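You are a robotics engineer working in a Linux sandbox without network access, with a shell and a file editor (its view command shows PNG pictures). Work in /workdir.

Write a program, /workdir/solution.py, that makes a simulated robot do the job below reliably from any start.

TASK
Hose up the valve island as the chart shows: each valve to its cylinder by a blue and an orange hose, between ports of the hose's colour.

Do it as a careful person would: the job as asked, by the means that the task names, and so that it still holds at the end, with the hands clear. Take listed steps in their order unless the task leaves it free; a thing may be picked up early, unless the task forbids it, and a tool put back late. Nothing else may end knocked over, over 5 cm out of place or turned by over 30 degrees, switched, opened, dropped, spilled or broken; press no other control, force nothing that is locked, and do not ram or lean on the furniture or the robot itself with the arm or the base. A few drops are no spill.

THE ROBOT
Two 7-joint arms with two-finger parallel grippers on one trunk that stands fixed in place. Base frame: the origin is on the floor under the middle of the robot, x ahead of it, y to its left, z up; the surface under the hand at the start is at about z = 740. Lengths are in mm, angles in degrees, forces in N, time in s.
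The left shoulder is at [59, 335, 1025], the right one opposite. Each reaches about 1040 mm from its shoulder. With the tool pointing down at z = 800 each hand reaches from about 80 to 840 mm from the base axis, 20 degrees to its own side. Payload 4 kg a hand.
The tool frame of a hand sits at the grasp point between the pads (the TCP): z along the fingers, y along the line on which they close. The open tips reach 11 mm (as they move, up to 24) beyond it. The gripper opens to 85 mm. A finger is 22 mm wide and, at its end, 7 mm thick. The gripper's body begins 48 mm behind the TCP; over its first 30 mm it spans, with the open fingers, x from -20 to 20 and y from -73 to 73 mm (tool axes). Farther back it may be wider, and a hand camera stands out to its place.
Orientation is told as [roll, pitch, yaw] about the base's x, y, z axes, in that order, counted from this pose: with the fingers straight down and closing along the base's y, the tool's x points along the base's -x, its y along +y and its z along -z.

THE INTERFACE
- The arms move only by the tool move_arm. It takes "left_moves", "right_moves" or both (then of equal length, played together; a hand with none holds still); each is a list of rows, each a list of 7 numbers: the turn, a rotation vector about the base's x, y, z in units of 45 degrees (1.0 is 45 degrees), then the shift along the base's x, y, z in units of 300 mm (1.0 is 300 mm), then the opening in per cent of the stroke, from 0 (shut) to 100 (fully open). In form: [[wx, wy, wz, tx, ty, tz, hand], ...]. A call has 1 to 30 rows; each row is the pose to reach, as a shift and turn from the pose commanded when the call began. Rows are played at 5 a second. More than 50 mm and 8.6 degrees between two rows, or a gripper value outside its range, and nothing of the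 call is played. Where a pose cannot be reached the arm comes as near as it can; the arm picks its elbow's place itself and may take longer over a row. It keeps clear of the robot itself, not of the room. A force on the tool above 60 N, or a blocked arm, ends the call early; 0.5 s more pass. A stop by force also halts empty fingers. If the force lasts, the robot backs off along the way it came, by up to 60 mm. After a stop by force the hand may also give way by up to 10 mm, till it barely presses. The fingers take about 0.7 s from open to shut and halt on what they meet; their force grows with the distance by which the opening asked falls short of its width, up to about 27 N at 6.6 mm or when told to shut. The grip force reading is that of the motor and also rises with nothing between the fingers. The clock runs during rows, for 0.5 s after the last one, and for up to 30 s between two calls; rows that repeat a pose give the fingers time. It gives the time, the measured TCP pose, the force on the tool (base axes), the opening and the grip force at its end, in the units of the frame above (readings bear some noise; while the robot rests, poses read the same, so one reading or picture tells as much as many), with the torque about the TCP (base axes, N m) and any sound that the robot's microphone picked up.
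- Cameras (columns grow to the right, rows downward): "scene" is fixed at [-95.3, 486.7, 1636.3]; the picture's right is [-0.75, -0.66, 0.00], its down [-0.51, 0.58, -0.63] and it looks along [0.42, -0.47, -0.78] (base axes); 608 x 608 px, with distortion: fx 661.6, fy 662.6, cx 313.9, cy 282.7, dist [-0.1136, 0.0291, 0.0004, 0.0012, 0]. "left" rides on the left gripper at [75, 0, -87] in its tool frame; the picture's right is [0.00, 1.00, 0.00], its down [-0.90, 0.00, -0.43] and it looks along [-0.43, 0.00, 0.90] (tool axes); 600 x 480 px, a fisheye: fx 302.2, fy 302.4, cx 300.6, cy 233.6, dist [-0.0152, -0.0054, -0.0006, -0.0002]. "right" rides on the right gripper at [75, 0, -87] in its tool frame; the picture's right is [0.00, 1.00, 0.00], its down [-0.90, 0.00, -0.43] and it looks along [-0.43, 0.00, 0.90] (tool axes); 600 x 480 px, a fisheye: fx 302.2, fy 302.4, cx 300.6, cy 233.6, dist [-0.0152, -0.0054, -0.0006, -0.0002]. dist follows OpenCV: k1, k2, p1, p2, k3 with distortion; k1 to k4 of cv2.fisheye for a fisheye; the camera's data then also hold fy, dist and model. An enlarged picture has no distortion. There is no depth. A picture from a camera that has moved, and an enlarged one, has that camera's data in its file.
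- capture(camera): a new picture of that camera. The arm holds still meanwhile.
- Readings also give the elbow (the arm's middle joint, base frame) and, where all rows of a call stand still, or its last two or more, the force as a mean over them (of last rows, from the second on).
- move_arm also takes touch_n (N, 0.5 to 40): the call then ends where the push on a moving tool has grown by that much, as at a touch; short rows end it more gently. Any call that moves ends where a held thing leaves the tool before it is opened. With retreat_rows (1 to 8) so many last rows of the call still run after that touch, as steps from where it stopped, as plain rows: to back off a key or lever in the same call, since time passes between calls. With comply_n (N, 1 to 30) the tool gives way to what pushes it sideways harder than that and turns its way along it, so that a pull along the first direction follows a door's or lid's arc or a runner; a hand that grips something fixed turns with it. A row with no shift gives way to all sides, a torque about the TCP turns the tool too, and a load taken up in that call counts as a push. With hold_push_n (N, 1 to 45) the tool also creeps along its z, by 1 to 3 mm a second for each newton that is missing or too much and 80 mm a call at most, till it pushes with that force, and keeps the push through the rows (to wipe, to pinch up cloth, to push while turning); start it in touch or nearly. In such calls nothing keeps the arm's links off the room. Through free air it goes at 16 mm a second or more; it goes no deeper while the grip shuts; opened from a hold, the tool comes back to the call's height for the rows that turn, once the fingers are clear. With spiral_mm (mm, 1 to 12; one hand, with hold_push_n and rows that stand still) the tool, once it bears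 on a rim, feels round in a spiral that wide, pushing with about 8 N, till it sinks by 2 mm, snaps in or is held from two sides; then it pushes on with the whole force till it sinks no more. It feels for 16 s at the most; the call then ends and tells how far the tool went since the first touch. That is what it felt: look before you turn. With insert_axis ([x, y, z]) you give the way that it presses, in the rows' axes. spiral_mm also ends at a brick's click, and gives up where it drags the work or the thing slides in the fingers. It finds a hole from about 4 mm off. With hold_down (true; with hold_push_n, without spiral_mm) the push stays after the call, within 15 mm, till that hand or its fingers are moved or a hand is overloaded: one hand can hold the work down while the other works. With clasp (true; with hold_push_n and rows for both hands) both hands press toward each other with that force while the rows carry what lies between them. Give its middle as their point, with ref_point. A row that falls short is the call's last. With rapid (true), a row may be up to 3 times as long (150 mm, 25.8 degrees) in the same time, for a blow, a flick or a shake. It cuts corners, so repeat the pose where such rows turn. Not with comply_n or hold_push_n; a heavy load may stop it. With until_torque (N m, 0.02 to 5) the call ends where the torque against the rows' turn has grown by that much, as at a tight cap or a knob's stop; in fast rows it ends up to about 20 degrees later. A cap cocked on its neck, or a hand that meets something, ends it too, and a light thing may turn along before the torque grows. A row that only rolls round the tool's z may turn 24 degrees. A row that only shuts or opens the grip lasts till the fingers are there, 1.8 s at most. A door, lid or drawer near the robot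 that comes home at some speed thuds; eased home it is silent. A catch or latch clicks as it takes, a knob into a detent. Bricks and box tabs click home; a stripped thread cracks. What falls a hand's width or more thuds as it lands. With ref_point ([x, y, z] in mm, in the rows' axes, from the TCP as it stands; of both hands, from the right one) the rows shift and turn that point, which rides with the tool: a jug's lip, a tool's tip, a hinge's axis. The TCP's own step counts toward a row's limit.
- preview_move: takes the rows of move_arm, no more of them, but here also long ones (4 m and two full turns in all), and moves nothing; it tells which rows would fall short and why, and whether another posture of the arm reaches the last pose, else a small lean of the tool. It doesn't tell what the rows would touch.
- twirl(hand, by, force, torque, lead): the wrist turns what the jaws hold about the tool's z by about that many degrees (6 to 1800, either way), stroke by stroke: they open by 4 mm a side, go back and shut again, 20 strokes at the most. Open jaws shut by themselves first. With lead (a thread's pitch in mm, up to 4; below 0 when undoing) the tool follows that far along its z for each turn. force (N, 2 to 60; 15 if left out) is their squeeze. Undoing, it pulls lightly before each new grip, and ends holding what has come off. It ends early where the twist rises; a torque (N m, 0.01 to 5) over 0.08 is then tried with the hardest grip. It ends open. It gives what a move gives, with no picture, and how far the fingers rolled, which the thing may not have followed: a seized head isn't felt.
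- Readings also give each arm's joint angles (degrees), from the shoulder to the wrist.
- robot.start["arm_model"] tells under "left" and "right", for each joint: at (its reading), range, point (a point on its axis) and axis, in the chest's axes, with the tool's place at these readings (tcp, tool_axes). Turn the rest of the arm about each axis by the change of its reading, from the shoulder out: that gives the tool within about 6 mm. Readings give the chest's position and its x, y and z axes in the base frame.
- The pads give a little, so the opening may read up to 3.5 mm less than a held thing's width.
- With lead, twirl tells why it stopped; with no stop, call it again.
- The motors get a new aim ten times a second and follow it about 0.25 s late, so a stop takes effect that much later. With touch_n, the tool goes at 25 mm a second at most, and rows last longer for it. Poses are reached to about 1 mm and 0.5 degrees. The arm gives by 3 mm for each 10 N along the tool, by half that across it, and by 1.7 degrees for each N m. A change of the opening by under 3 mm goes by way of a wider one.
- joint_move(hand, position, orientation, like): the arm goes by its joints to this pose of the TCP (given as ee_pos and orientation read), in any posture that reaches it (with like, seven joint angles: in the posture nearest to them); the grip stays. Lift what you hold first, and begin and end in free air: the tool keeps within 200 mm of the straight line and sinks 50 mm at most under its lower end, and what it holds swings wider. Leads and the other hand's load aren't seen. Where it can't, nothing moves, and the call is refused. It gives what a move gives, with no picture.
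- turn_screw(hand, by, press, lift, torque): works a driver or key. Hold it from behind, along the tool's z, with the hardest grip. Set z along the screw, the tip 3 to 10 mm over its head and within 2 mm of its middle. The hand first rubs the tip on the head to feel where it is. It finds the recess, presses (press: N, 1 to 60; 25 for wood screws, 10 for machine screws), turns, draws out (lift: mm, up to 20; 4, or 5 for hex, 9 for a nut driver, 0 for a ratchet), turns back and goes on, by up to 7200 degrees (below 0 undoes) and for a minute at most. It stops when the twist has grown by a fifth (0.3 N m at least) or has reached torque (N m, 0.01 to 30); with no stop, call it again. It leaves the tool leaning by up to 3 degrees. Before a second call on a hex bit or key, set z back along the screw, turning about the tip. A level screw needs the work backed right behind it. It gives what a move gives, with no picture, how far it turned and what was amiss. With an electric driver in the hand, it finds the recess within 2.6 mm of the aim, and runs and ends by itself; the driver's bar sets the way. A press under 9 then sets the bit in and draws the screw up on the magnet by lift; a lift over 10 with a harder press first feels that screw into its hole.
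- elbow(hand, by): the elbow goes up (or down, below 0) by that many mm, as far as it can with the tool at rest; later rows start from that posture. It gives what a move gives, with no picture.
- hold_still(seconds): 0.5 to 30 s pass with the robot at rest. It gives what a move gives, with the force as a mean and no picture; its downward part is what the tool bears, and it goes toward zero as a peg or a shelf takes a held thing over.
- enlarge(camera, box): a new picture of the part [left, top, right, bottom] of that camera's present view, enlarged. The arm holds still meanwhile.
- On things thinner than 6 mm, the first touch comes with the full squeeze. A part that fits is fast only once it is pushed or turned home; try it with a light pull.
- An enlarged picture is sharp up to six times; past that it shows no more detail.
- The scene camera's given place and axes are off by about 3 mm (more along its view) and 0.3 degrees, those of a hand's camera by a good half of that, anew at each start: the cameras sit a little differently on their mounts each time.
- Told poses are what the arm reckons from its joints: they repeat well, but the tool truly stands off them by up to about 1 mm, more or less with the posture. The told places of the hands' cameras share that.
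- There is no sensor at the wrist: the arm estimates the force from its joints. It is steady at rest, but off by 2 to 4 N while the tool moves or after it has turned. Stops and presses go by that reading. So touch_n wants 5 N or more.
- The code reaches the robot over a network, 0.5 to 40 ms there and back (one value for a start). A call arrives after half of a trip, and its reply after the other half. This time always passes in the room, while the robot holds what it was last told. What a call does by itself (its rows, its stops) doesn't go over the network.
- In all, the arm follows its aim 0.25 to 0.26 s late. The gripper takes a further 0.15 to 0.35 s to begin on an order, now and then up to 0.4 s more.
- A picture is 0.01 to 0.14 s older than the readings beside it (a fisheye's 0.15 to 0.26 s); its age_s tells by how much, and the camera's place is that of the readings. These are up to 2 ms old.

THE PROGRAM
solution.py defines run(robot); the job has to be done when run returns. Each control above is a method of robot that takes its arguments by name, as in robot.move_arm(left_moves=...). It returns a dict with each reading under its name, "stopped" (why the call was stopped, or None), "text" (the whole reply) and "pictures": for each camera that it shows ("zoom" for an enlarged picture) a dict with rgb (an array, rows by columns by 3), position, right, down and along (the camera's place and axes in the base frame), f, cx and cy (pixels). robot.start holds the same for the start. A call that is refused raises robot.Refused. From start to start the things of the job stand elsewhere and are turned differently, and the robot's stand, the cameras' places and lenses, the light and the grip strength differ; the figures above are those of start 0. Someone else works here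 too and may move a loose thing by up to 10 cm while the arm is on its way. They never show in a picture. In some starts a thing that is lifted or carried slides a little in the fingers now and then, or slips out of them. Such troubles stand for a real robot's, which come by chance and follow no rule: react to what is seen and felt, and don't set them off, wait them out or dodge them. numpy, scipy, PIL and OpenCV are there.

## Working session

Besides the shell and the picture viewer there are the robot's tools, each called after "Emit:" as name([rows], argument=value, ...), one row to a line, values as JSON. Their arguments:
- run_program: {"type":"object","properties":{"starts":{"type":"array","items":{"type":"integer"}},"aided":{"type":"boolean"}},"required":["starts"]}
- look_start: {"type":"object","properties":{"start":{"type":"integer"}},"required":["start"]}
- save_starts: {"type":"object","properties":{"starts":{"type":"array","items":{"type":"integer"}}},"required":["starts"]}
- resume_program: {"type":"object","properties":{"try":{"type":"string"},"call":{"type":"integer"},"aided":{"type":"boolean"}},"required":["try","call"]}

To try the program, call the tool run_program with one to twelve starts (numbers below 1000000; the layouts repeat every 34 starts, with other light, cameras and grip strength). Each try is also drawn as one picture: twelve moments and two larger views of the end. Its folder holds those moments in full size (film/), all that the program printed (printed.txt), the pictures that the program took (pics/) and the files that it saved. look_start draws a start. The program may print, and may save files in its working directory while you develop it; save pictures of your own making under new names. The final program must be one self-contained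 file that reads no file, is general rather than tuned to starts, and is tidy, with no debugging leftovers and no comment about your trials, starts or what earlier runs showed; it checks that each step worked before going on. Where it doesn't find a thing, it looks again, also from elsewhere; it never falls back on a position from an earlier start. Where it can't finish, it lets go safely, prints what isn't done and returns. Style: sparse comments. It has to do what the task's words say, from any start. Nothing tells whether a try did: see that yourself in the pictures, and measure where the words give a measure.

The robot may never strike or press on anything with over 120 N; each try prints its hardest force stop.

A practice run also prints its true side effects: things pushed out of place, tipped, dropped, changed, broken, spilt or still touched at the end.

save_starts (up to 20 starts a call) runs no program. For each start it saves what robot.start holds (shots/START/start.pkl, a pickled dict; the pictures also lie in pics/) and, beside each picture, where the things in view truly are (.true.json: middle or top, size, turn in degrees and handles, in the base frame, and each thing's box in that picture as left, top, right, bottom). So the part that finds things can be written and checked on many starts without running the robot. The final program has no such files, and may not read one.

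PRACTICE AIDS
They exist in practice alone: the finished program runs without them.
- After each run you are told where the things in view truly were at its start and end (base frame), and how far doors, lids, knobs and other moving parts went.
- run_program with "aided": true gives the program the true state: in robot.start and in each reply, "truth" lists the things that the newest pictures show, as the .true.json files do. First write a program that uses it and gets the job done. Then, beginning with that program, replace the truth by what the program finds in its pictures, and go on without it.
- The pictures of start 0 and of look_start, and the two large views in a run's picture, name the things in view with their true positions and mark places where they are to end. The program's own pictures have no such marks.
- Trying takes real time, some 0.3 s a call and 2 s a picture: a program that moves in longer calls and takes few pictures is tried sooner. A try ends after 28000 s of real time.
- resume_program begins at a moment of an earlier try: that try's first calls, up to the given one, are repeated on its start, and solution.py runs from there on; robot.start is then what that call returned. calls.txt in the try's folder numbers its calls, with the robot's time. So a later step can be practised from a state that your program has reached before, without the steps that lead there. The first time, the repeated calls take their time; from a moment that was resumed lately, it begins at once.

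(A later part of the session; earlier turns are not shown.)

```bash
cd /workdir && cat src/c_ports.py src/d_plan.py
```

```text
class Grid:
    """A level raster in which rows run against ahead and columns against left."""

    def __init__(self, origin, ahead, ahead_span, left_span, size):
        self.origin, self.ahead, self.left = level(origin), ahead, np.cross(UP, ahead)
        self.top, self.edge, self.size = ahead_span[1], left_span[1], size
        self.shape = (int(np.ptp(ahead_span) / size), int(np.ptp(left_span) / size))

    def point(self, rows, columns, z):
        a = self.top - np.asarray(rows, float)[..., None] * self.size
        b = self.edge - np.asarray(columns, float)[..., None] * self.size
        return self.origin + a * self.ahead + b * self.left + z * UP

    def points(self, z):
        return self.point(*np.indices(self.shape), z)


def peaks(score, least, apart):
    top = (score == ndimage.maximum_filter(score, apart)) & (score > least)
    found = []
    for at in sorted(np.argwhere(top), key=lambda at: -score[tuple(at)]):
        if all(norm(at - other) > apart / 2 for other in found):
            found.append(at)
    return found


def find_rings(view, colour, z):
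    """Middles of the coloured rings that the view shows at height z."""
    grid = Grid(np.zeros(3), heading(0), (300, 900), (-750, 450), 1.0)
    tint = view.sample(view.tint(colour), grid.points(z))
    r = np.hypot(*np.mgrid[-15:16, -15:16])
    zones = (r > RING_INNER + 0.5) & (r < RING_OUTER - 0.5), r < RING_INNER - 2, (r > RING_OUTER + 2) & (r < 15)
    ring, hole, outside = (cv2.filter2D(tint, -1, (zone / zone.sum()).astype(np.float32)) for zone in zones)
    score = np.minimum(ring - hole, ring - 2 * outside)
    return [grid.point(*at, z) for at in peaks(score, 0.15, 21)]


def ring_middle(view, colour, guess):
    """Middle of the ring near guess, or None unless all of the ring shows."""
    angles = np.radians(np.arange(0, 360, 10))
    spokes = np.stack([np.cos(angles), np.sin(angles), 0 * angles], -1)
    radii = np.arange(2.5, 14.5, 0.25)
    for _ in range(5):
        points = guess + spokes[:, None] * radii[:, None]
        tint = view.sample(view.tint(colour), points)
        height = tint.max(1)
        if height.min() < 0.3 or not view.shows(points).all():
            return None
        weight = np.clip(tint - 0.35 * height[:, None], 0, None)
        radius = weight @ radii / weight.sum(1)
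        shift = 2 * (radius[:, None] * spokes).mean(0)
        guess = guess + shift
    if radius.std() > 0.6 or abs(radius.mean() - (RING_INNER + RING_OUTER) / 2) > 1.3:
        return None
    return guess


def find_port_pairs(views, z):
    """The (orange, blue) port pairs that stand in one line, from left to right."""
    rings = {}
    for colour in ("orange", "blue"):
        groups = []
        for p in (p for view in views for p in find_rings(view, colour, z)):
            group = next((g for g in groups if norm(g[0] - p) < 15), None)
            groups.append([p]) if group is None else group.append(p)
        rings[colour] = [np.mean(g, 0) for g in groups]
    pairs = np.array([(o, b) for o in rings["orange"] for b in rings["blue"]
                      if abs(norm(b - o) - ROW_GAP) < 5]).reshape(-1, 2, 3)
    best = pairs[:0]
    for a, b in itertools.combinations(pairs, 2):
        ahead = unit(np.cross(a[0] - b[0], UP))
        ahead *= np.sign(ahead @ (a[1] - a[0]))
        line = pairs[(np.abs((pairs[:, 0] - a[0]) @ ahead) < 6) & (unit(pairs[:, 1] - pairs[:, 0]) @ ahead > 0.97)]
        best = max(best, line, key=len)
    return best[np.argsort(-best[:, 0, 1])]


def calibrate(views, pairs):
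    """Fits the ports and both cameras' mounts to the views (hand, view); gives them and each port's count."""
    ports = pairs.reshape(-1, 3).copy()
    n = len(ports)
    fix = np.zeros((2, 6))
    for _ in range(3):
        seen = []
        for hand, view in views:
            fixed = View(view.picture, view.tool, fix[HANDS.index(hand)])
            middles = [ring_middle(fixed, ("orange", "blue")[i % 2], p) for i, p in enumerate(ports)]
            index = [i for i, m in enumerate(middles) if m is not None]
            seen.append((index, fixed.pixel(np.reshape([middles[i] for i in index], (-1, 3)))))

        def unpack(x):
            return np.column_stack([x[:2 * n].reshape(n, 2), np.full(n, x[2 * n])]), x[2 * n + 1:].reshape(-1, 6)

        def misfit(x):
            places, shifts = unpack(x)
            sizes = [(norm(places[1::2] - places[::2]).mean() - ROW_GAP) / 0.01, places[0, 2] - TABLE - BLOCK_HEIGHT]
            out = [sizes, (shifts[:2] / [1.5, 1.5, 1.5, 0.2, 0.2, 0.2]).ravel(),
                   (shifts[2:] / [0.4, 0.4, 0.4, 0.06, 0.06, 0.06]).ravel(), (places - ports).ravel() / 30]
            for k, ((hand, view), (index, pixels)) in enumerate(zip(views, seen)):
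                moved = View(view.picture, view.tool, shifts[HANDS.index(hand)] + shifts[2 + k])
                out.append((moved.pixel(places[index]) - pixels).ravel() / 0.25)
            return np.concatenate(out)

        guess = np.concatenate([ports[:, :2].ravel(), ports[:1, 2], fix.ravel(), np.zeros(6 * len(views))])
        fit = least_squares(misfit, guess, loss="soft_l1", f_scale=2.0, max_nfev=15)
        ports, shifts = unpack(fit.x)
        fix = shifts[:2]
    counts = np.bincount([i for index, _ in seen for i in index], minlength=n)
    dbg("calibration", np.std(fit.fun[-2 * counts.sum():]) * 0.25, shifts[2:, :3].std(0), counts)
    return ports.reshape(-1, 2, 3), dict(zip(HANDS, fix)), counts


def box_distance(points, low, high):
    """Signed distance from the points to the nearest of the boxes."""
    out = np.maximum(low - points[..., None, :], points[..., None, :] - high)
    return (norm(np.maximum(out, 0)) + np.minimum(out.max(-1), 0)).min(-1)


def finger_reach(opening):
    return 24.0 - 13.0 * (max(opening - 10.0, 0.0) / 75.0) ** 2


def hand_balls(opening):
    """The hand as balls (x, y, z, radius) in the tool frame."""
    y, tip = opening / 2, finger_reach(opening)
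    half = [(x, y + 3.5, tip - back, 3.5) for x in (-7.5, 0, 7.5) for back in (3.5, 11, 19)]
    half += [(x, y + 7, tip - back, 7) for x in (-5, 5) for back in (27, 37)]
    half += [(0, y + 13, tip - 52, 14), (0, 0.5 * y + 20, -52, 21), (0, 0.3 * y + 46, -68, 19), (55, 25, -165, 32)]
    middle = [(0, 0, -92, 42), (0, 0, -125, 42), (83, 0, -99, 25), (60, 0, -115, 25), (-52, 0, -115, 28)]
    middle += [(0, 0, z, 50) for z in (-170, -220, -270, -310)]
    return np.array(half + [(a, -b, c, r) for a, b, c, r in half] + middle, float)


class Bench:
    """The plate with its ports and what stands around it; local axes are ahead, left and up."""

    def __init__(self, pairs):
        self.pairs = pairs
        flat = (pairs - pairs.mean(0))[..., :2].reshape(-1, 2)
        left = np.linalg.svd(flat)[2][0]
        self.left = np.append(left * np.sign(left[1]), 0.0)
        self.ahead = np.cross(self.left, UP)
        self.axes = np.array([self.ahead, self.left, UP])
        across = pairs[:, 0] @ self.left
        first = int(np.argmin(across[:-2] - across[2:]))
        self.valves = [first, first + 1, first + 2]
        self.cylinders = [i for i in range(len(pairs)) if i not in self.valves]
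        self.origin = level(pairs[first + 1, 0])
        self.top = pairs[..., 2].mean()
        self.table = self.top - BLOCK_HEIGHT
        self.filled, self.arches, self.clutter = set(), [], np.zeros((0, 3))

    def local(self, points):
        return (np.asarray(points, float) - self.origin) @ self.axes.T

    def world(self, ahead, left, z):
        return self.origin + np.array([ahead, left, z]) @ self.axes

    def port(self, key):
        return self.pairs[key[0], ("orange", "blue").index(key[1])]

    def solid_distance(self, points):
        u = self.local(self.pairs[:, 0])[:, 1]
        boxes = [(-53, u.min() - 50, 0, 66, u.max() + 52, self.table + PLATE_HEIGHT)]
        boxes += [(-36, left - 30, 0, 82, left + 30, self.top) for left in u]
        for ahead, left, _ in (self.local(self.port(key)) for key in self.filled):
            boxes.append((ahead - 8, left - 8, 0, ahead + 8, left + 8, self.top + BODY + COLLAR))
        boxes, p = np.array(boxes), self.local(points)
        ahead, left, height = p[..., 0], p[..., 1], p[..., 2] - self.table
        chart = np.maximum(np.maximum(0.89 * (80 - ahead) + 0.45 * height, height - 285), np.abs(left) - 450)
        return np.min([box_distance(p, boxes[:, :3], boxes[:, 3:]), height, chart, 800 - left, 440 - ahead], 0)

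    def add_arch(self, first, second):
        a, b = (self.port(key) + (BODY + COLLAR) * UP for key in (first, second))
        t = np.linspace(0, np.pi, 30)[:, None]
        rise = np.sqrt(max(HOSE ** 2 - norm(b - a) ** 2, 0)) * 0.4
        self.arches.append(a + (b - a) * (1 - np.cos(t)) / 2 + rise * np.sin(t) * UP)

    def arch_distance(self, points):
        if not self.arches:
            return np.full(points.shape[:-1], 1e3)
        return cKDTree(np.vstack(self.arches)).query(points)[0]


class Planner:
    """Rates paths of a hand by how the arm would follow them, and takes the arm to where they begin."""

    TRUNK = (np.array([[-85, -425, 820], [-70, -70, 0], [-20, -35, 0], [-90, -170, 1480]], float),
             np.array([[145, 425, 897], [90, 70, 897], [60, 35, 1500], [150, 170, 1800]], float))
    COMFORT = np.array([20.0, 15.0, 20.0, 9.0, 20.0, 15.0, 20.0])

    def __init__(self, rig):
        self.rig, self.bench = rig, None
        start = rig.robot.start
        self.arms = {h: Arm(start["arm_model"][h], start) for h in HANDS}
        self.seeds = np.random.default_rng(0).uniform(-1, 1, (120, 7)) * [120, 60, 120, 30, 170, 100, 170]
        self.seeds += [0, 25, 0, 95, 0, 0, 0]
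        self.parked = {}

    def limbs(self, hand, q):
        """Points along the upper arm, the forearm and the hand."""
        tcp, _, points, _ = self.arms[hand].forward(q)
        t = np.array([0.25, 0.5, 0.75, 1.0])[:, None]
        ends = points[:, 1], points[:, 3], points[:, 5], tcp + 0.2 * (points[:, 5] - tcp)
        return np.concatenate([a[:, None] + (b - a)[:, None] * t for a, b in zip(ends, ends[1:])], 1)

    def strain(self, hand, q, other=None):
        """The cost of postures: joints near their ends and links near things."""
        arm, peer = self.arms[hand], HANDS[hand == "left"]
        margin = np.minimum(q - arm.low, arm.high - q)
        limbs = self.limbs(hand, q)
        peer_limbs = self.limbs(peer, (self.rig.joints(peer) if other is None else other)[None])[0]
        posts = np.array([self.arms[h].points[1] - z * UP for h in HANDS for z in (0, 80)])
        own = np.concatenate([limbs[:, :4], np.broadcast_to(posts, (len(q), 4, 3))], 1)
        gaps = [box_distance(limbs[:, 1:], *self.TRUNK).min(1) - 55,
                norm(limbs[:, :, None] - peer_limbs).min((1, 2)) - 135,
                norm(limbs[:, 7:, None] - own[:, None]).min((1, 2)) - 115]
        if self.bench:
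            gaps.append(self.bench.solid_distance(limbs[:, :9]).min(1) - 65)
        gap = np.min(gaps, 0)
        cost = (np.maximum(1 - margin / self.COMFORT, 0) ** 2).sum(1) * 10 + np.maximum(1 - gap / 50, 0) ** 2 * 10
        cost += np.maximum(1150 - limbs[:, 3, 2], 0) / 40
        return np.where((margin.min(1) < 1) | (gap < 0), np.inf, cost)

    def postures(self, hand, pose):
        """Different postures of the arm that reach the pose."""
        seeds = np.vstack([self.rig.joints(hand), self.seeds])
        q, short = self.arms[hand].approach(seeds, *pose, rounds=22)
        kept = []
        for one in q[short < 1]:
            if all(np.abs(one - other).max() > 18 for other in kept):
                kept.append(one)
        return np.array(kept).reshape(-1, 7)

    @staticmethod
    def sampled(paths, step=35.0, swing=7.0):
        """Paths with equally many waypoints as arrays of finely spaced poses."""
        p = np.array([[pose[0] for pose in path] for path in paths])
        r = np.array([[pose[1] for pose in path] for path in paths])
        places, turns = [p[:, 0]], [r[:, 0]]
        for k in range(p.shape[1] - 1):
            shift = p[:, k + 1] - p[:, k]
            w = Rotation.from_matrix(r[:, k + 1] @ r[:, k].transpose(0, 2, 1)).as_rotvec(degrees=True)
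            n = int(np.ceil(max(norm(shift).max() / step, norm(w).max() / swing, 1)))
            for t in np.arange(1, n + 1) / n:
                places.append(p[:, k] + t * shift)
                turns.append(Rotation.from_rotvec(t * w, degrees=True).as_matrix() @ r[:, k])
        return np.stack(places, 1), np.stack(turns, 1)

    def hand_cost(self, paths, opening):
        """Per path, the cost of the hand's nearness to solid things and to laid hoses."""
        if self.bench is None:
            return np.zeros(len(paths))
        p, r = self.sampled(paths, 15.0)
        balls = hand_balls(opening)
        centres = p[:, :, None] + np.einsum("nkij,bj->nkbi", r, balls[:, :3])
        gap = np.array([(self.bench.solid_distance(c) - balls[:, 3]).min() for c in centres])
        brush = np.maximum(8 - (self.bench.arch_distance(centres) - balls[:, 3]).min((1, 2)), 0)
        return np.where(gap < 0, np.inf, brush ** 2 / 60)

    def follow(self, hand, paths, q, which, other=None):
        """Runs posture q[i] along paths[which[i]]; gives the costs and the last postures."""
        p, r = self.sampled(paths)
        q, worst = q.copy(), np.zeros(len(q))
        for k in range(p.shape[1]):
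            live = np.flatnonzero(np.isfinite(worst))
            if not len(live):
                break
            new, short = self.arms[hand].approach(q[live], p[which[live], k], r[which[live], k])
            jump = np.maximum(np.abs(new - q[live]).max(1) - 15, 0) / 4
            cost = np.where(short > 6, np.inf, self.strain(hand, new, other) + jump)
            q[live], worst[live] = new, np.maximum(worst[live], cost)
        return worst, q

    def choose(self, hand, opening, beginning, endings, extra):
        """The best (cost, index of the ending, first posture) for paths that begin alike; None if there is none."""
        other, base = self.parked[HANDS[hand == "left"]], self.hand_cost([beginning], opening)[0]
        starts = self.postures(hand, beginning[0]) if np.isfinite(base) else []
        if not len(starts):
            return None
        early, middles = self.follow(hand, [beginning], starts, np.zeros(len(starts), int), other)
        paths = [beginning[-1:] + ending for ending in endings]
        which, first = np.indices((len(paths), len(starts))).reshape(2, -1)[:, np.tile(np.isfinite(early), len(paths))]
        if not len(which):
            return None
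        late, _ = self.follow(hand, paths, middles[first], which, other)
        total = base + np.maximum(early[first], late) + np.array(extra)[which]
        total += np.abs(starts[first] - self.rig.joints(hand)).max(1) / 200
        best, tried = (np.inf,), set()
        for i in np.argsort(total):
            if total[i] < best[0] and which[i] not in tried:
                tried.add(which[i])
                cost = total[i] + self.hand_cost([paths[which[i]]], opening)[0]
                best = min(best, (cost, which[i], starts[first[i]]), key=lambda b: b[0])
        return best if len(best) > 1 else None

    def direct(self, hand, paths):
        """Costs and last postures for following each path from where the arm is."""
        paths = [[self.rig.pose(hand)] + list(path) for path in paths]
        q = np.tile(self.rig.joints(hand), (len(paths), 1))
        worst, q = self.follow(hand, paths, q, np.arange(len(paths)))
        return worst + self.hand_cost(paths, self.rig.opening[hand]), q

    def swing_is_clear(self, hand, start, goal):
        q = start + np.linspace(0, 1, 25)[:, None] * (goal - start)
        tcp, tool, _, _ = self.arms[hand].forward(q)
        limbs = self.limbs(hand, q)
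        if self.bench is None:
            return True
        balls = hand_balls(self.rig.opening[hand])
        centres = tcp[:, None] + np.einsum("kij,bj->kbi", tool, balls[:, :3])
        gap = np.minimum(self.bench.solid_distance(centres), self.bench.arch_distance(centres)) - balls[:, 3]
        return gap[1:].min() > 10 and self.bench.solid_distance(limbs).min() > 62

    def swing(self, hand, q, pose=None):
        """Takes the arm to posture q by its joints."""
        if not self.swing_is_clear(hand, self.rig.joints(hand), q):
            return False
        p, r = pose or [x[0] for x in self.arms[hand].forward(q[None])[:2]]
        angles = Rotation.from_matrix(r @ DOWN_POSE).as_euler("xyz", degrees=True)
        try:
            self.rig.call("joint_move", hand=hand, position=p.tolist(), orientation=angles.tolist(), like=q.tolist())
        except self.rig.robot.Refused:
            return False
        return norm(self.rig.pose(hand)[0] - p) < 8

    def go(self, hand, pose, posture=None):
        """Takes an empty hand through free air to the pose, in that posture if one is given."""
        cost, q = self.direct(hand, [[pose]])
        if cost[0] < 6 and (posture is None or np.abs(q[0] - posture).max() < 8):
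            if self.rig.move(hand, [pose], step=48, swing=8.3) is None:
                return True
        if posture is None:
            q = self.postures(hand, pose)
            cost = self.strain(hand, q) + np.abs(q - self.rig.joints(hand)).max(1) / 60 if len(q) else []
            choices = [q[i] for i in np.argsort(cost)[:4] if np.isfinite(cost[i])]
        else:
            choices = [posture]
        if any(self.swing(hand, q, pose) for q in choices):
            return True
        if not choices or hand not in self.parked or not self.swing(hand, self.parked[hand]):
            return False
        return any(self.swing(hand, q, pose) for q in choices)

    def choose_parking(self):
        for hand in HANDS:
            pose = np.array([300.0, 410.0 * SIDE[hand], 1220.0]), attitude(180)
            q = self.postures(hand, pose)
            self.parked[hand] = q[np.argmin(np.abs(q[:, 2:5:2]).sum(1) + np.abs(q[:, 0]) + np.abs(q[:, 6]))]

    def is_parked(self, hand):
        return np.abs(self.rig.joints(hand) - self.parked[hand]).max() < 25

    def park(self, hand):
        """Takes the hand up and to its own side, out of the other's way."""
        goal = self.parked[hand]
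        if self.is_parked(hand) or self.swing(hand, goal):
            return True
        p, r = (x[0] for x in self.arms[hand].forward(goal[None])[:2])
        here, tool = self.rig.pose(hand)
        upright = attitude(bearing(tool[:, 1]) - 90)
        ways = [[(np.array([*at[:2], max(here[2], z)]), turned)]
                for z in (1100, 1200) for at in (here, (here + p) / 2, p) for turned in (tool, upright)]
        costs, ends = self.direct(hand, ways)
        for i in np.argsort(costs):
            if np.isfinite(costs[i]) and self.swing_is_clear(hand, ends[i], goal):
                self.rig.move(hand, ways[i], step=48)
                break
        return self.swing(hand, goal) or self.go(hand, (p, r))

    def viewing_pose(self, hand, eye, target, yaw):
        """The pose from which the camera at eye has the target in the part that the fingers leave free."""
        picture = self.rig.robot.start["pictures"][hand]
        start = self.rig.start_pose[hand]
        mount = start[1].T @ (picture["position"] - start[0])
        sight = start[1].T @ unit(picture["along"] - 0.33 * np.array(picture["down"]))
        r = attitude(yaw)
        r = Rotation.align_vectors([unit(target - eye)], [r @ sight])[0].as_matrix() @ r
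        return eye - r @ mount, r

    def view_from(self, hand, eyes, target, yaws=range(0, 360, 30)):
        """Takes the hand's camera to the first of the eyes that it can reach, aimed at the target."""
        for eye in eyes:
            poses = [self.viewing_pose(hand, eye, target, yaw) for yaw in yaws]
            poses.sort(key=lambda pose: norm(between(pose[1], self.rig.pose(hand)[1])))
            cost = self.direct(hand, [[pose] for pose in poses])[0] + np.arange(len(poses)) * 0.5
            best = int(np.argmin(cost))
            order = [best] if cost[best] < 6 else range(len(poses))
            free = self.hand_cost([[pose] for pose in poses], self.rig.opening[hand]) == 0
            if any(free[i] and self.go(hand, poses[i]) for i in order):
                return True
        return False
```

```bash
cd /workdir && cat src/e_plugs.py src/f_chart.py
```

```text
class Plug:
    """A plug by the middle of its body and its axis, which points to the tip."""

    def __init__(self, colour, centre, axis, resting=True, outlines=(), misfit=0.0):
        self.colour, self.centre, self.axis = colour, centre, axis
        self.resting, self.outlines, self.misfit = resting, list(outlines), misfit

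    @property
    def tail(self):
        return self.centre - (BODY / 2 + COLLAR) * self.axis


def disc(radius):
    n = int(radius)
    return (np.hypot(*np.mgrid[-n:n + 1, -n:n + 1]) <= radius).astype(np.uint8)


def direction(azimuth, elevation):
    return heading(azimuth) * np.cos(np.radians(elevation)) + UP * np.sin(np.radians(elevation))


def body_corners(x, across=CORNERS):
    """The corners of a plug's body, from its middle, azimuth, elevation and roll; the rear ones come first."""
    axis, side = direction(x[3], x[4]), heading(x[3] + 90)
    angles = np.radians(np.arange(30, 360, 60) + x[5])[:, None]
    spokes = np.cos(angles) * side + np.sin(angles) * direction(x[3], x[4] + 90)
    return np.vstack([x[:3] + end * (BODY / 2 - BEVEL + cut) * axis + (across / 2 - 1.15 * cut) * spokes
                      for end in (-1, 1) for cut in (0.0, BEVEL)])


def held_marks(x):
    """The body's corners, its width being x[6], and then the ends of the collar's two edges as seen from the back."""
    axes = np.array([direction(x[3], x[4]), heading(x[3] + 90), direction(x[3], x[4] + 90)])
    base, end = -BODY / 2, -BODY / 2 - COLLAR
    marks = np.array([(base, 1.5, 4.0), (base, -1.5, 4.0), (end, -1.2, 2.0), (end, 1.2, 2.0)])
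    return np.vstack([body_corners(x, x[6]), x[:3] + marks @ axes])


class Outline:
    """The body of a plug near centre as one view shows it, in mm across the line of sight."""

    WAYS = np.array([heading(a)[:2] for a in range(0, 360, 15)])
    SIZE, HALF = 0.25, 112

    def __init__(self, view, colour, centre):
        self.view, self.colour, self.centre = view, colour, centre
        self.sight, self.range = unit(centre - view.origin), norm(centre - view.origin)
        right = unit(np.cross(view.axes[1], self.sight))
        self.plane = np.array([right, np.cross(self.sight, right)])
        self.blur = np.clip(self.range / 330, 0.45, 1.4)
        steps = np.arange(-self.HALF, self.HALF + 1) * self.SIZE
        points = centre + np.stack(np.meshgrid(steps, steps), -1) @ self.plane
        other = "blue" if colour == "orange" else "orange"
        mask, across = ((view.sample(view.tint(c), points) > 0.5).astype(np.uint8) for c in (colour, other))
        across = cv2.dilate(across, disc(1.2 / self.SIZE))
        mask |= cv2.morphologyEx(mask, cv2.MORPH_CLOSE, disc(4.5 / self.SIZE)) & across
        core = cv2.morphologyEx(mask, cv2.MORPH_OPEN, disc(4.5 / self.SIZE))
        labels = cv2.connectedComponents(core)[1]
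        near = labels[self.HALF - 24:self.HALF + 25, self.HALF - 24:self.HALF + 25]
        self.found = bool(near.any() and view.shows(centre, 15))
        if self.found:
            body = (labels == np.bincount(near[near > 0]).argmax()).astype(np.uint8)
            body = cv2.dilate(body, disc(1.3 / self.SIZE)) & mask
            spots = (np.argwhere(body)[:, ::-1] - self.HALF) * self.SIZE
            self.extent = (spots @ self.WAYS.T).max(0) + 0.3
            self.middle = centre + spots.mean(0) @ self.plane
            self.full = max(np.median(view.sample(view.chroma(colour), points[body > 0][::7])), 0.1)

    def project(self, corners):
        rays = corners - self.view.origin
        return (rays * (self.range / (rays @ self.sight))[:, None]) @ self.plane.T

    def rough_error(self, corners):
        return (self.project(corners) @ self.WAYS.T).max(0) - self.extent

    def edges(self, corners, reach):
        """Looks across the model's outline for the body's edge; gives the samples' errors as a function."""
        spots = self.project(corners)
        hull = cv2.convexHull(spots[:24].astype(np.float32), returnPoints=False).ravel()
        sides = list(zip(hull, np.roll(hull, -1)))
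        if len(spots) > 24:
            sides = [side for side in sides if max(side) >= 12] + 3 * [(25, 24), (27, 26)]
        mixes, normals, pick = [], [], np.eye(len(spots))
        for i, j in sides:
            n = int(norm(spots[j] - spots[i]) / (0.9 * self.blur))
            mixes += [pick[i] + (pick[j] - pick[i]) * k / n for k in range(1, n)]
            normals += [unit(spots[j] - spots[i])[::-1] * [1, -1]] * (n - 1)
        mixes, normals = np.array(mixes), np.array(normals)
        offsets = np.arange(-reach - 1.2 * self.blur, reach + 1.2 * self.blur, self.blur / 6)
        at = self.centre + ((mixes @ spots)[:, None] + normals[:, None] * offsets[:, None]) @ self.plane
        fall = -np.gradient(self.view.sample(self.view.chroma(self.colour), at), axis=1) / self.full
        liking = (np.abs(offsets) <= reach) * (1 - 0.3 * np.abs(offsets) / reach)
        peak = offsets[(ndimage.gaussian_filter1d(fall, 1.5) * liking).argmax(1)]
        fall = np.maximum(fall, 0) ** 2 * (np.abs(offsets - peak[:, None]) < self.blur)
        edge = ((mixes @ spots) * normals).sum(1) + fall @ offsets / (fall.sum(1) + 1e-9)
        trust = np.clip(np.sqrt(fall).sum(1) / 0.35 - 0.4, 0, 1)
        return lambda moved: ((mixes @ self.project(moved)) * normals).sum(1) - edge, trust


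def refine(outlines, shape, x):
    """Fits the numbers x, from which shape makes a body's corners, to the edges; also gives the share of edge missed."""
    x, blur = np.append(x, 0.0), np.mean([o.blur for o in outlines])
    # The last number lets two views disagree across the plane of their lines of sight.
    slack = np.array([[0.5], [-0.5]]) * unit(np.cross(outlines[0].sight, outlines[-1].sight))
    for reach in (3.0, 3.0, 2.0, 1.5 * blur, blur, blur, blur):
        functions, trust = zip(*(o.edges(shape(x[:-1]) + x[-1] * s, reach) for o, s in zip(outlines, slack)))
        errors = [np.concatenate([f(shape(y[:-1]) + y[-1] * s) for f, s in zip(functions, slack)])
                  for y in x + 0.01 * np.eye(len(x) + 1, len(x), -1)]
        slope = (np.array(errors[1:]) - errors[0]).T / 0.01
        weight = np.concatenate(trust) / (1 + (errors[0] / (0.25 * reach)) ** 2) ** 2
        x -= np.linalg.solve(slope.T @ (slope * weight[:, None]) + 0.002 * np.eye(len(x)), slope.T @ (weight * errors[0]))
    return x[:-1], 1 - np.mean(np.concatenate(trust) / (1 + (errors[0] / (0.5 * blur)) ** 2))


def fit_plug(colour, outlines, centre, table):
    """The plug that has these outlines; one that nearly rests on the table is taken to do so."""
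    tries = [np.array([*centre, a, e, 0.0]) for e in (0, 15, 35, 55, 75) for a in range(0, 360, 15 + e // 3)]
    tries.sort(key=lambda x: sum(np.abs(o.rough_error(body_corners(x))).sum() for o in outlines))
    lying = next(x for x in tries if x[4] == 0)
    fits = [refine(outlines, body_corners, x) for x in [lying] + [x for x in tries if x[4]][:2]]
    x, misfit = min(fits, key=lambda fit: fit[1] + abs(fit[0][4]) / 500)
    resting = x[2] - table - FLATS / 2 < 4 + 2 * outlines[0].blur and abs(x[4]) < 22
    dbg_raw = x
    if resting:
        tilt = x[4] * (abs(x[4]) > 7 * max(outlines[0].blur / 0.7, 1))
        z = table + FLATS / 2 + 0.1 * abs(tilt)
        y = refine(outlines, lambda y: body_corners(np.array([*y[:2], z, y[2], tilt, 0])), x[[0, 1, 3]])[0]
        x = np.array([*y[:2], z, y[2], tilt])
    plug = Plug(colour, x[:3], direction(x[3], x[4]), resting, outlines, misfit)
    plug.dbg_raw = dbg_raw
    plug.axis = plug.axis * tip_side(plug)
    return plug


def tip_side(plug):
    """1 if the plug's axis points to its steel stem, -1 if to its hose."""
    if abs(plug.axis[2]) > 0.8:
        return -np.sign(plug.axis[2])
    along = BODY / 2 + np.linspace(COLLAR + 1.0, STEM - 1.0, 6)
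    ends = plug.centre + np.array([1, -1])[:, None, None] * along[:, None] * plug.axis
    front, back = np.mean([o.view.sample(o.view.tint(plug.colour), ends).mean(1) for o in plug.outlines], 0)
    return 1 if back > front else -1


def blob_rays(view, colour, grid, z):
    """Lines of sight to coloured patches that are thicker than a hose."""
    mask = (view.sample(view.tint(colour), grid.points(z)) > 0.5).astype(np.uint8)
    depth = cv2.GaussianBlur(cv2.distanceTransform(mask, cv2.DIST_L2, 5), (0, 0), 1.5) * grid.size
    outlines = [Outline(view, colour, grid.point(*at, z)) for at in peaks(depth, 4.3, int(20 / grid.size))]
    middles = []
    for outline in outlines:
        if outline.found and all(norm(outline.middle - m) > 7 for m in middles):
            middles.append(outline.middle)
    return [unit(m - view.origin) for m in middles]


def find_plugs(views, grid, table):
    """The plugs that two views show, in whatever pose."""
    plugs = []
    for colour in ("blue", "orange"):
        rays = [blob_rays(view, colour, grid, table + FLATS / 2) for view in views]
        matches = []
        for (i, a), (j, b) in itertools.product(*map(enumerate, rays)):
            s, t = np.linalg.lstsq(np.column_stack([a, -b]), views[1].origin - views[0].origin, rcond=None)[0]
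            p, q = views[0].origin + s * a, views[1].origin + t * b
            if norm(p - q) < 5 and -8 < p[2] - table < 190:
                matches.append((abs(p[2] - table - FLATS / 2), i, j, (p + q) / 2))
        used = set()
        for _, i, j, centre in sorted(matches, key=lambda m: m[0]):
            if (0, i) in used or (1, j) in used:
                continue
            outlines = [Outline(view, colour, centre) for view in views]
            if all(o.found for o in outlines):
                plug = fit_plug(colour, outlines, centre, table)
                if plug.misfit < 0.6:
                    plugs.append(plug)
                    used |= {(0, i), (1, j)}
    return plugs


def shared_tint(views, colour, points):
    """The tint at these points in the views that show them, the weakest counting most; -1 if none does."""
    tints = np.array([np.where(v.shows(points), v.sample(v.tint(colour), points), np.nan) for v in views])
    seen = np.isfinite(tints)
    tints = np.minimum(np.where(seen, tints, 0) / 0.65, 1)
    mean = tints.sum(0) / np.maximum(seen.sum(0), 1)
    return np.where(seen.any(0), 0.5 * mean + 0.5 * np.where(seen, tints, 1).min(0), -1.0)


def trace_hose(views, plug, table):
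    """Follows a plug's hose through space; gives its points and their tints."""
    step, width = 5.0, 300
    bends = np.array([[0.0, 0.0]] + [r * heading(a + 100 * r)[:2] for r in (0.06, 0.17) for a in range(0, 360, 45)])
    at = plug.tail + np.array(list(itertools.product((-1.0, 0.0, 1.0), (-1.0, 0.0, 1.0), (-2.0, 0.0, 2.0))))
    way, cost, history = np.tile(-plug.axis, (len(at), 1)), np.zeros(len(at)), []
    for _ in range(int(HOSE / step)):
        side = unit(np.cross(way, UP + [0.01, 0.0, 0.0]))
        ways = unit(way[:, None] + bends @ np.stack([side, np.cross(side, way)], 1))
        places = at[:, None] + step * ways
        tint = shared_tint(views, plug.colour, places)
        costs = cost[:, None] + np.where(tint < 0, 0.45, 1 - tint) + 8 * (bends ** 2).sum(1)
        costs += np.maximum(table + 1 - places[..., 2], 0) / 5 + (places[..., 2] - table) / 3000
        order = np.argsort(costs.ravel())[:8 * width]
        cells = np.round(np.hstack([places.reshape(-1, 3)[order] / [2, 2, 4], ways.reshape(-1, 3)[order] / 0.15]))
        keep = order[np.sort(np.unique(cells @ np.pi ** np.arange(0, 12, 2), return_index=True)[1])[:width]]
        at, way, cost = places.reshape(-1, 3)[keep], ways.reshape(-1, 3)[keep], costs.ravel()[keep]
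        history.append((at, keep // len(bends), tint.ravel()[keep]))
    line, tints, i = [], [], 0
    for at, parents, tint in history[::-1]:
        line.insert(0, at[i])
        tints.insert(0, tint[i])
        i = parents[i]
    return np.array(line), np.array(tints)


def without(points, plug, hose=None):
    """Those of the points that lie off the plug and, if it is given, off its hose and that hose's other plug."""
    off, axis = level(points - plug.centre), unit(level(plug.axis))
    keep = (np.abs(off @ axis) > BODY / 2 + 3) | (np.abs(off @ np.cross(UP, axis)) > CORNERS / 2 + 2)
    if hose is not None and len(points):
        keep &= cKDTree(hose[:, :2]).query(points[:, :2])[0] > 5
        keep &= norm(level(points - far_end(hose))) > 22
    return points[keep]


def far_end(hose):
    return hose[-1] + (COLLAR + BODY / 2) * unit(hose[-1] - hose[-4])


class Sight:
    """What pairs of views show: the loose plugs, and the hoses on the table as a cloud of points."""

    def __init__(self, bench):
        self.bench, self.views, self.plugs, self.clutter = bench, [], [], np.zeros((0, 3))

    def add(self, views, spot, radius, heights=(2.5,)):
        bench = self.bench
        self.views += views
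        grid = Grid(spot, bench.ahead, (-radius, radius), (-radius, radius), 1.0)
        ports = bench.pairs.reshape(-1, 3)
        for plug in find_plugs(views, grid, bench.table):
            off = plug.centre - ports
            in_port = (norm(off[:, :2]) < 12) & (off[:, 2] < 8 + 20 * (abs(plug.axis[2]) > 0.7))
            twin = next((p for p in self.plugs if norm(p.centre - plug.centre) < 11), None)
            plug.range = norm(level(plug.centre - spot))
            if not in_port.any() and (twin is None or plug.range < twin.range):
                self.plugs = [p for p in self.plugs if p is not twin] + [plug]

        def in_view(points):
            return views[0].shows(points) & views[1].shows(points) & (np.abs((points - spot) @ bench.axes[:2].T) < radius).all(-1)

        clouds = []
        for points in (grid.points(bench.table + height) for height in heights):
            tint = np.maximum(shared_tint(views, "blue", points), shared_tint(views, "orange", points))
            clouds.append(points[in_view(points) & (tint > 0.8)])
        self.clutter = np.vstack([self.clutter] + clouds)
        bench.clutter = np.vstack([bench.clutter[~in_view(bench.clutter)], clouds[0]])
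        return self

    def obstacles(self, plug):
        """Balls (x, y, z, radius) for all but this plug."""
        points = without(self.clutter, plug)
        balls = [[*(p.centre + t * p.axis), r] for p in self.plugs if norm(p.centre - plug.centre) > 11
                 for t, r in ((-16, 4), (-6, 8), (6, 8), (16, 3.5), (22, 3.5))]
        return np.vstack([np.column_stack([points, np.ones(len(points))]), np.reshape(balls, (-1, 4))])


def read_chart(job):
    b = job.bench
    c = b.cylinders
    return list(zip(b.valves, (c[1], c[2], c[0])))
```

```bash
cd /workdir && cat src/g_hold.py src/z_rec.py
```

```text
class Hold:
    """How the fingers hold a plug: its middle, its axis and its back, in the tool frame."""

    def __init__(self, centre, axis, back):
        self.centre, self.axis, self.back = (np.array(v, float) for v in (centre, axis, back))
        self.axes = np.array([self.axis, np.cross(self.back, self.axis), self.back])

    def pose(self, centre, axis, back=UP):
        back = unit(back - (back @ axis) * axis)
        r = np.column_stack([axis, np.cross(back, axis), back]) @ self.axes
        return centre - r @ self.centre, r

    def insertion(self, port, back):
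        """The poses before the port, high and low over it, in it and out of the plug's way."""
        seat = port + BODY / 2 * UP
        return [self.pose(seat + d, -UP, back) for d in
                ((STEM + 18) * UP + 65 * back, (STEM + 14) * UP, (STEM + 3) * UP, 0 * UP, 42 * back + 20 * UP)]


# Slanted fingers leave the plug's tip and hose free; upright ones only serve to move a plug on the table.
SLANTED = Hold([-2.7, 0, 23.7], unit([1, 0, 1]), unit([1, 0, -1]))
UPRIGHT = [Hold([0, 0, 18], [sign, 0, 0], [0, 0, -1]) for sign in (1, -1)]
LEANS = (-50, -25, 0, 25, 50)


def raised(pose, height):
    return pose[0] + height * UP, pose[1]


def finger_room(pose, obstacles, opening):
    """The least gap between the obstacles and the fingers as they come down and shut."""
    near = obstacles[norm(obstacles[:, :3] - pose[0]) < 90]
    if not len(near):
        return 20.0
    p = (near[:, :3] - pose[0]) @ pose[1]
    p[:, 1] = np.abs(p[:, 1])
    tip = finger_reach(CORNERS)
    low = np.array([[-11, CORNERS / 2 + 0.5, tip - 22], [-11, CORNERS / 2 + 0.5, -40]])
    high = np.array([[11, opening / 2 + 7, tip], [11, opening / 2 + 14, tip - 22]])
    return min((box_distance(p, low, high) - near[:, 3]).min(), 20.0)


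def place_cost(bench, places, obstacles):
    """How poor these places are for a plug that is to be picked up there."""
    cost = (np.maximum(np.abs(bench.local(places)[:, 0] + 178) - 25, 0) / 15) ** 2
    cost += (np.maximum(300 - places[:, 0], 0) / 15) ** 2
    if len(obstacles):
        cost += np.maximum(50 - cKDTree(obstacles[:, :2]).query(places[:, :2])[0], 0) / 7
    return cost


def landing_places(bench, port, partner, obstacles):
    """The best places (cost, place) for the free plug of a hose that sits in this port and is to go to the other."""
    ways = np.array([turn(UP, a) @ -bench.ahead for a in range(-63, 64, 3)])
    places = level(port) + TETHER * ways
    detour = np.degrees(np.arccos(ways @ unit(partner - port)))
    costs = place_cost(bench, places, obstacles) + (detour / 60) ** 2
    best = int(np.argmin(costs))
    other = int(np.argmin(costs + 100 * (norm(places - places[best]) < 60)))
    return [(costs[i], places[i]) for i in (best, other)]


def hoist(bench, plug, tail):
    """The (middle, axis) of a plug as it peels its hose off the table, till the other end hangs free."""
    ahead, left, _ = bench.local(tail + 60 * unit(plug.centre - tail))
    top, start = bench.world(np.clip(ahead, -200, -130), left, 0), level(plug.centre)
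    axis = unit(level(plug.axis) + 1e-3 * bench.left)
    return [(start + t * (top - start) + (bench.table + h * HANGING) * UP, axis) for t, h in ((0.16, 0.47), (0.52, 0.78), (1, 1))]


def lay_down(bench, start, rest, inward):
    """Ways, turning either way round, for a plug to lower its hanging hose so that the other end comes to lie at rest."""
    down = [(rest + s * inward + (bench.table + h) * UP, inward) for s, h in ((35, HANGING), (50, 335), (125, 275))]
    swing = wrap(bearing(inward) - bearing(start[1]))
    swings = [swing] + [swing - 360 * np.sign(swing)] * int(abs(swing) > 125)
    return [[((start[0] + down[0][0]) / 2, turn(UP, a / 2) @ start[1])] + down for a in swings]


def stand_up(bench, start, port, back):
    """The (middle, axis, back) of a plug as it turns upright on its way to the front of a port."""
    first, last = (Hold(np.zeros(3), *axes).axes.T for axes in ((start[1], unit(UP - start[1][2] * start[1])), (-UP, back)))
    half = Rotation.from_rotvec(between(first, last) / 2, degrees=True).as_matrix() @ first
    end = level(port) + 85 * back + (bench.table + 150) * UP
    return [((start[0] + end) / 2, half[:, 0], half[:, 2]), (end, -UP, back)]

import json as _js
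class _Rec:
    def __init__(s, robot):
        s._r = robot; s.Refused = robot.Refused; s.start = robot.start; s.log = [("start", {}, s._pack(robot.start))]; s.t = 0
    def _pack(s, d):
        d = dict(d)
        d['pictures'] = {c: {k: v for k, v in p.items() if k != 'rgb'} for c, p in d.get('pictures', {}).items()}
        if 'time_s' in d: d['text'] = '\n'.join(l for l in d['text'].split('\n') if not l.startswith(('left_', 'right_', 'chest', 'time_s')))
        return d
    def __getattr__(s, name):
        def f(**kw):
            try: r = getattr(s._r, name)(**kw)
            except s.Refused as e:
                s.log.append((name, kw, str(e))); print('   REFUSED', name, str(e)[:200]); raise
            s.log.append((name, {k: (len(v) if k.endswith('moves') else v) for k, v in kw.items()}, s._pack(r))); s.t = r.get('time_s', s.t); _state[0] = len(s.log) - 1; _state[1] = s.t
            return r
        return f
_state = [0, 0]
def dbg(*a):
    np.set_printoptions(precision=1, suppress=True, linewidth=220)
    print('[%d %.0fs]' % tuple(_state), *[round(float(x), 2) if isinstance(x, (float, np.floating)) else x for x in a])
_run = run
def run(robot):
    r = _Rec(robot)
    try: _run(r)
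    finally:
        if not hasattr(type(robot), 'replay'): _js.dump(r.log, open('log.json', 'w'), default=lambda o: o.tolist())

def _choose_parking(self):
    for hand in HANDS:
        best = []
        for yaw in range(0, 360, 30):
            pose = self.viewing_pose(hand, np.array([380.0, -100 + 540.0 * SIDE[hand], 1220.0]), np.array([520.0, -80, 900]), yaw)
            q = self.postures(hand, pose)
            if len(q):
                c = self.strain(hand, q) + np.abs(q[:, :6] - [0, 10, 0, 100, 0, 70]).max(1) / 10 - self.limbs(hand, q)[:, :, 1].mean(1) * SIDE[hand] / 50
                c += 100 * (self.limbs(hand, q)[:, :, 1].max(1) > 520)
                best.append((c.min(), q[c.argmin()]))
        self.parked[hand] = min(best, key=lambda b: b[0])[1]
Planner.choose_parking = _choose_parking
def observe(job, hand, tag):
    job.rig.robot.capture(camera=HANDS[hand == "left"]); dbg("   obs", tag)
```

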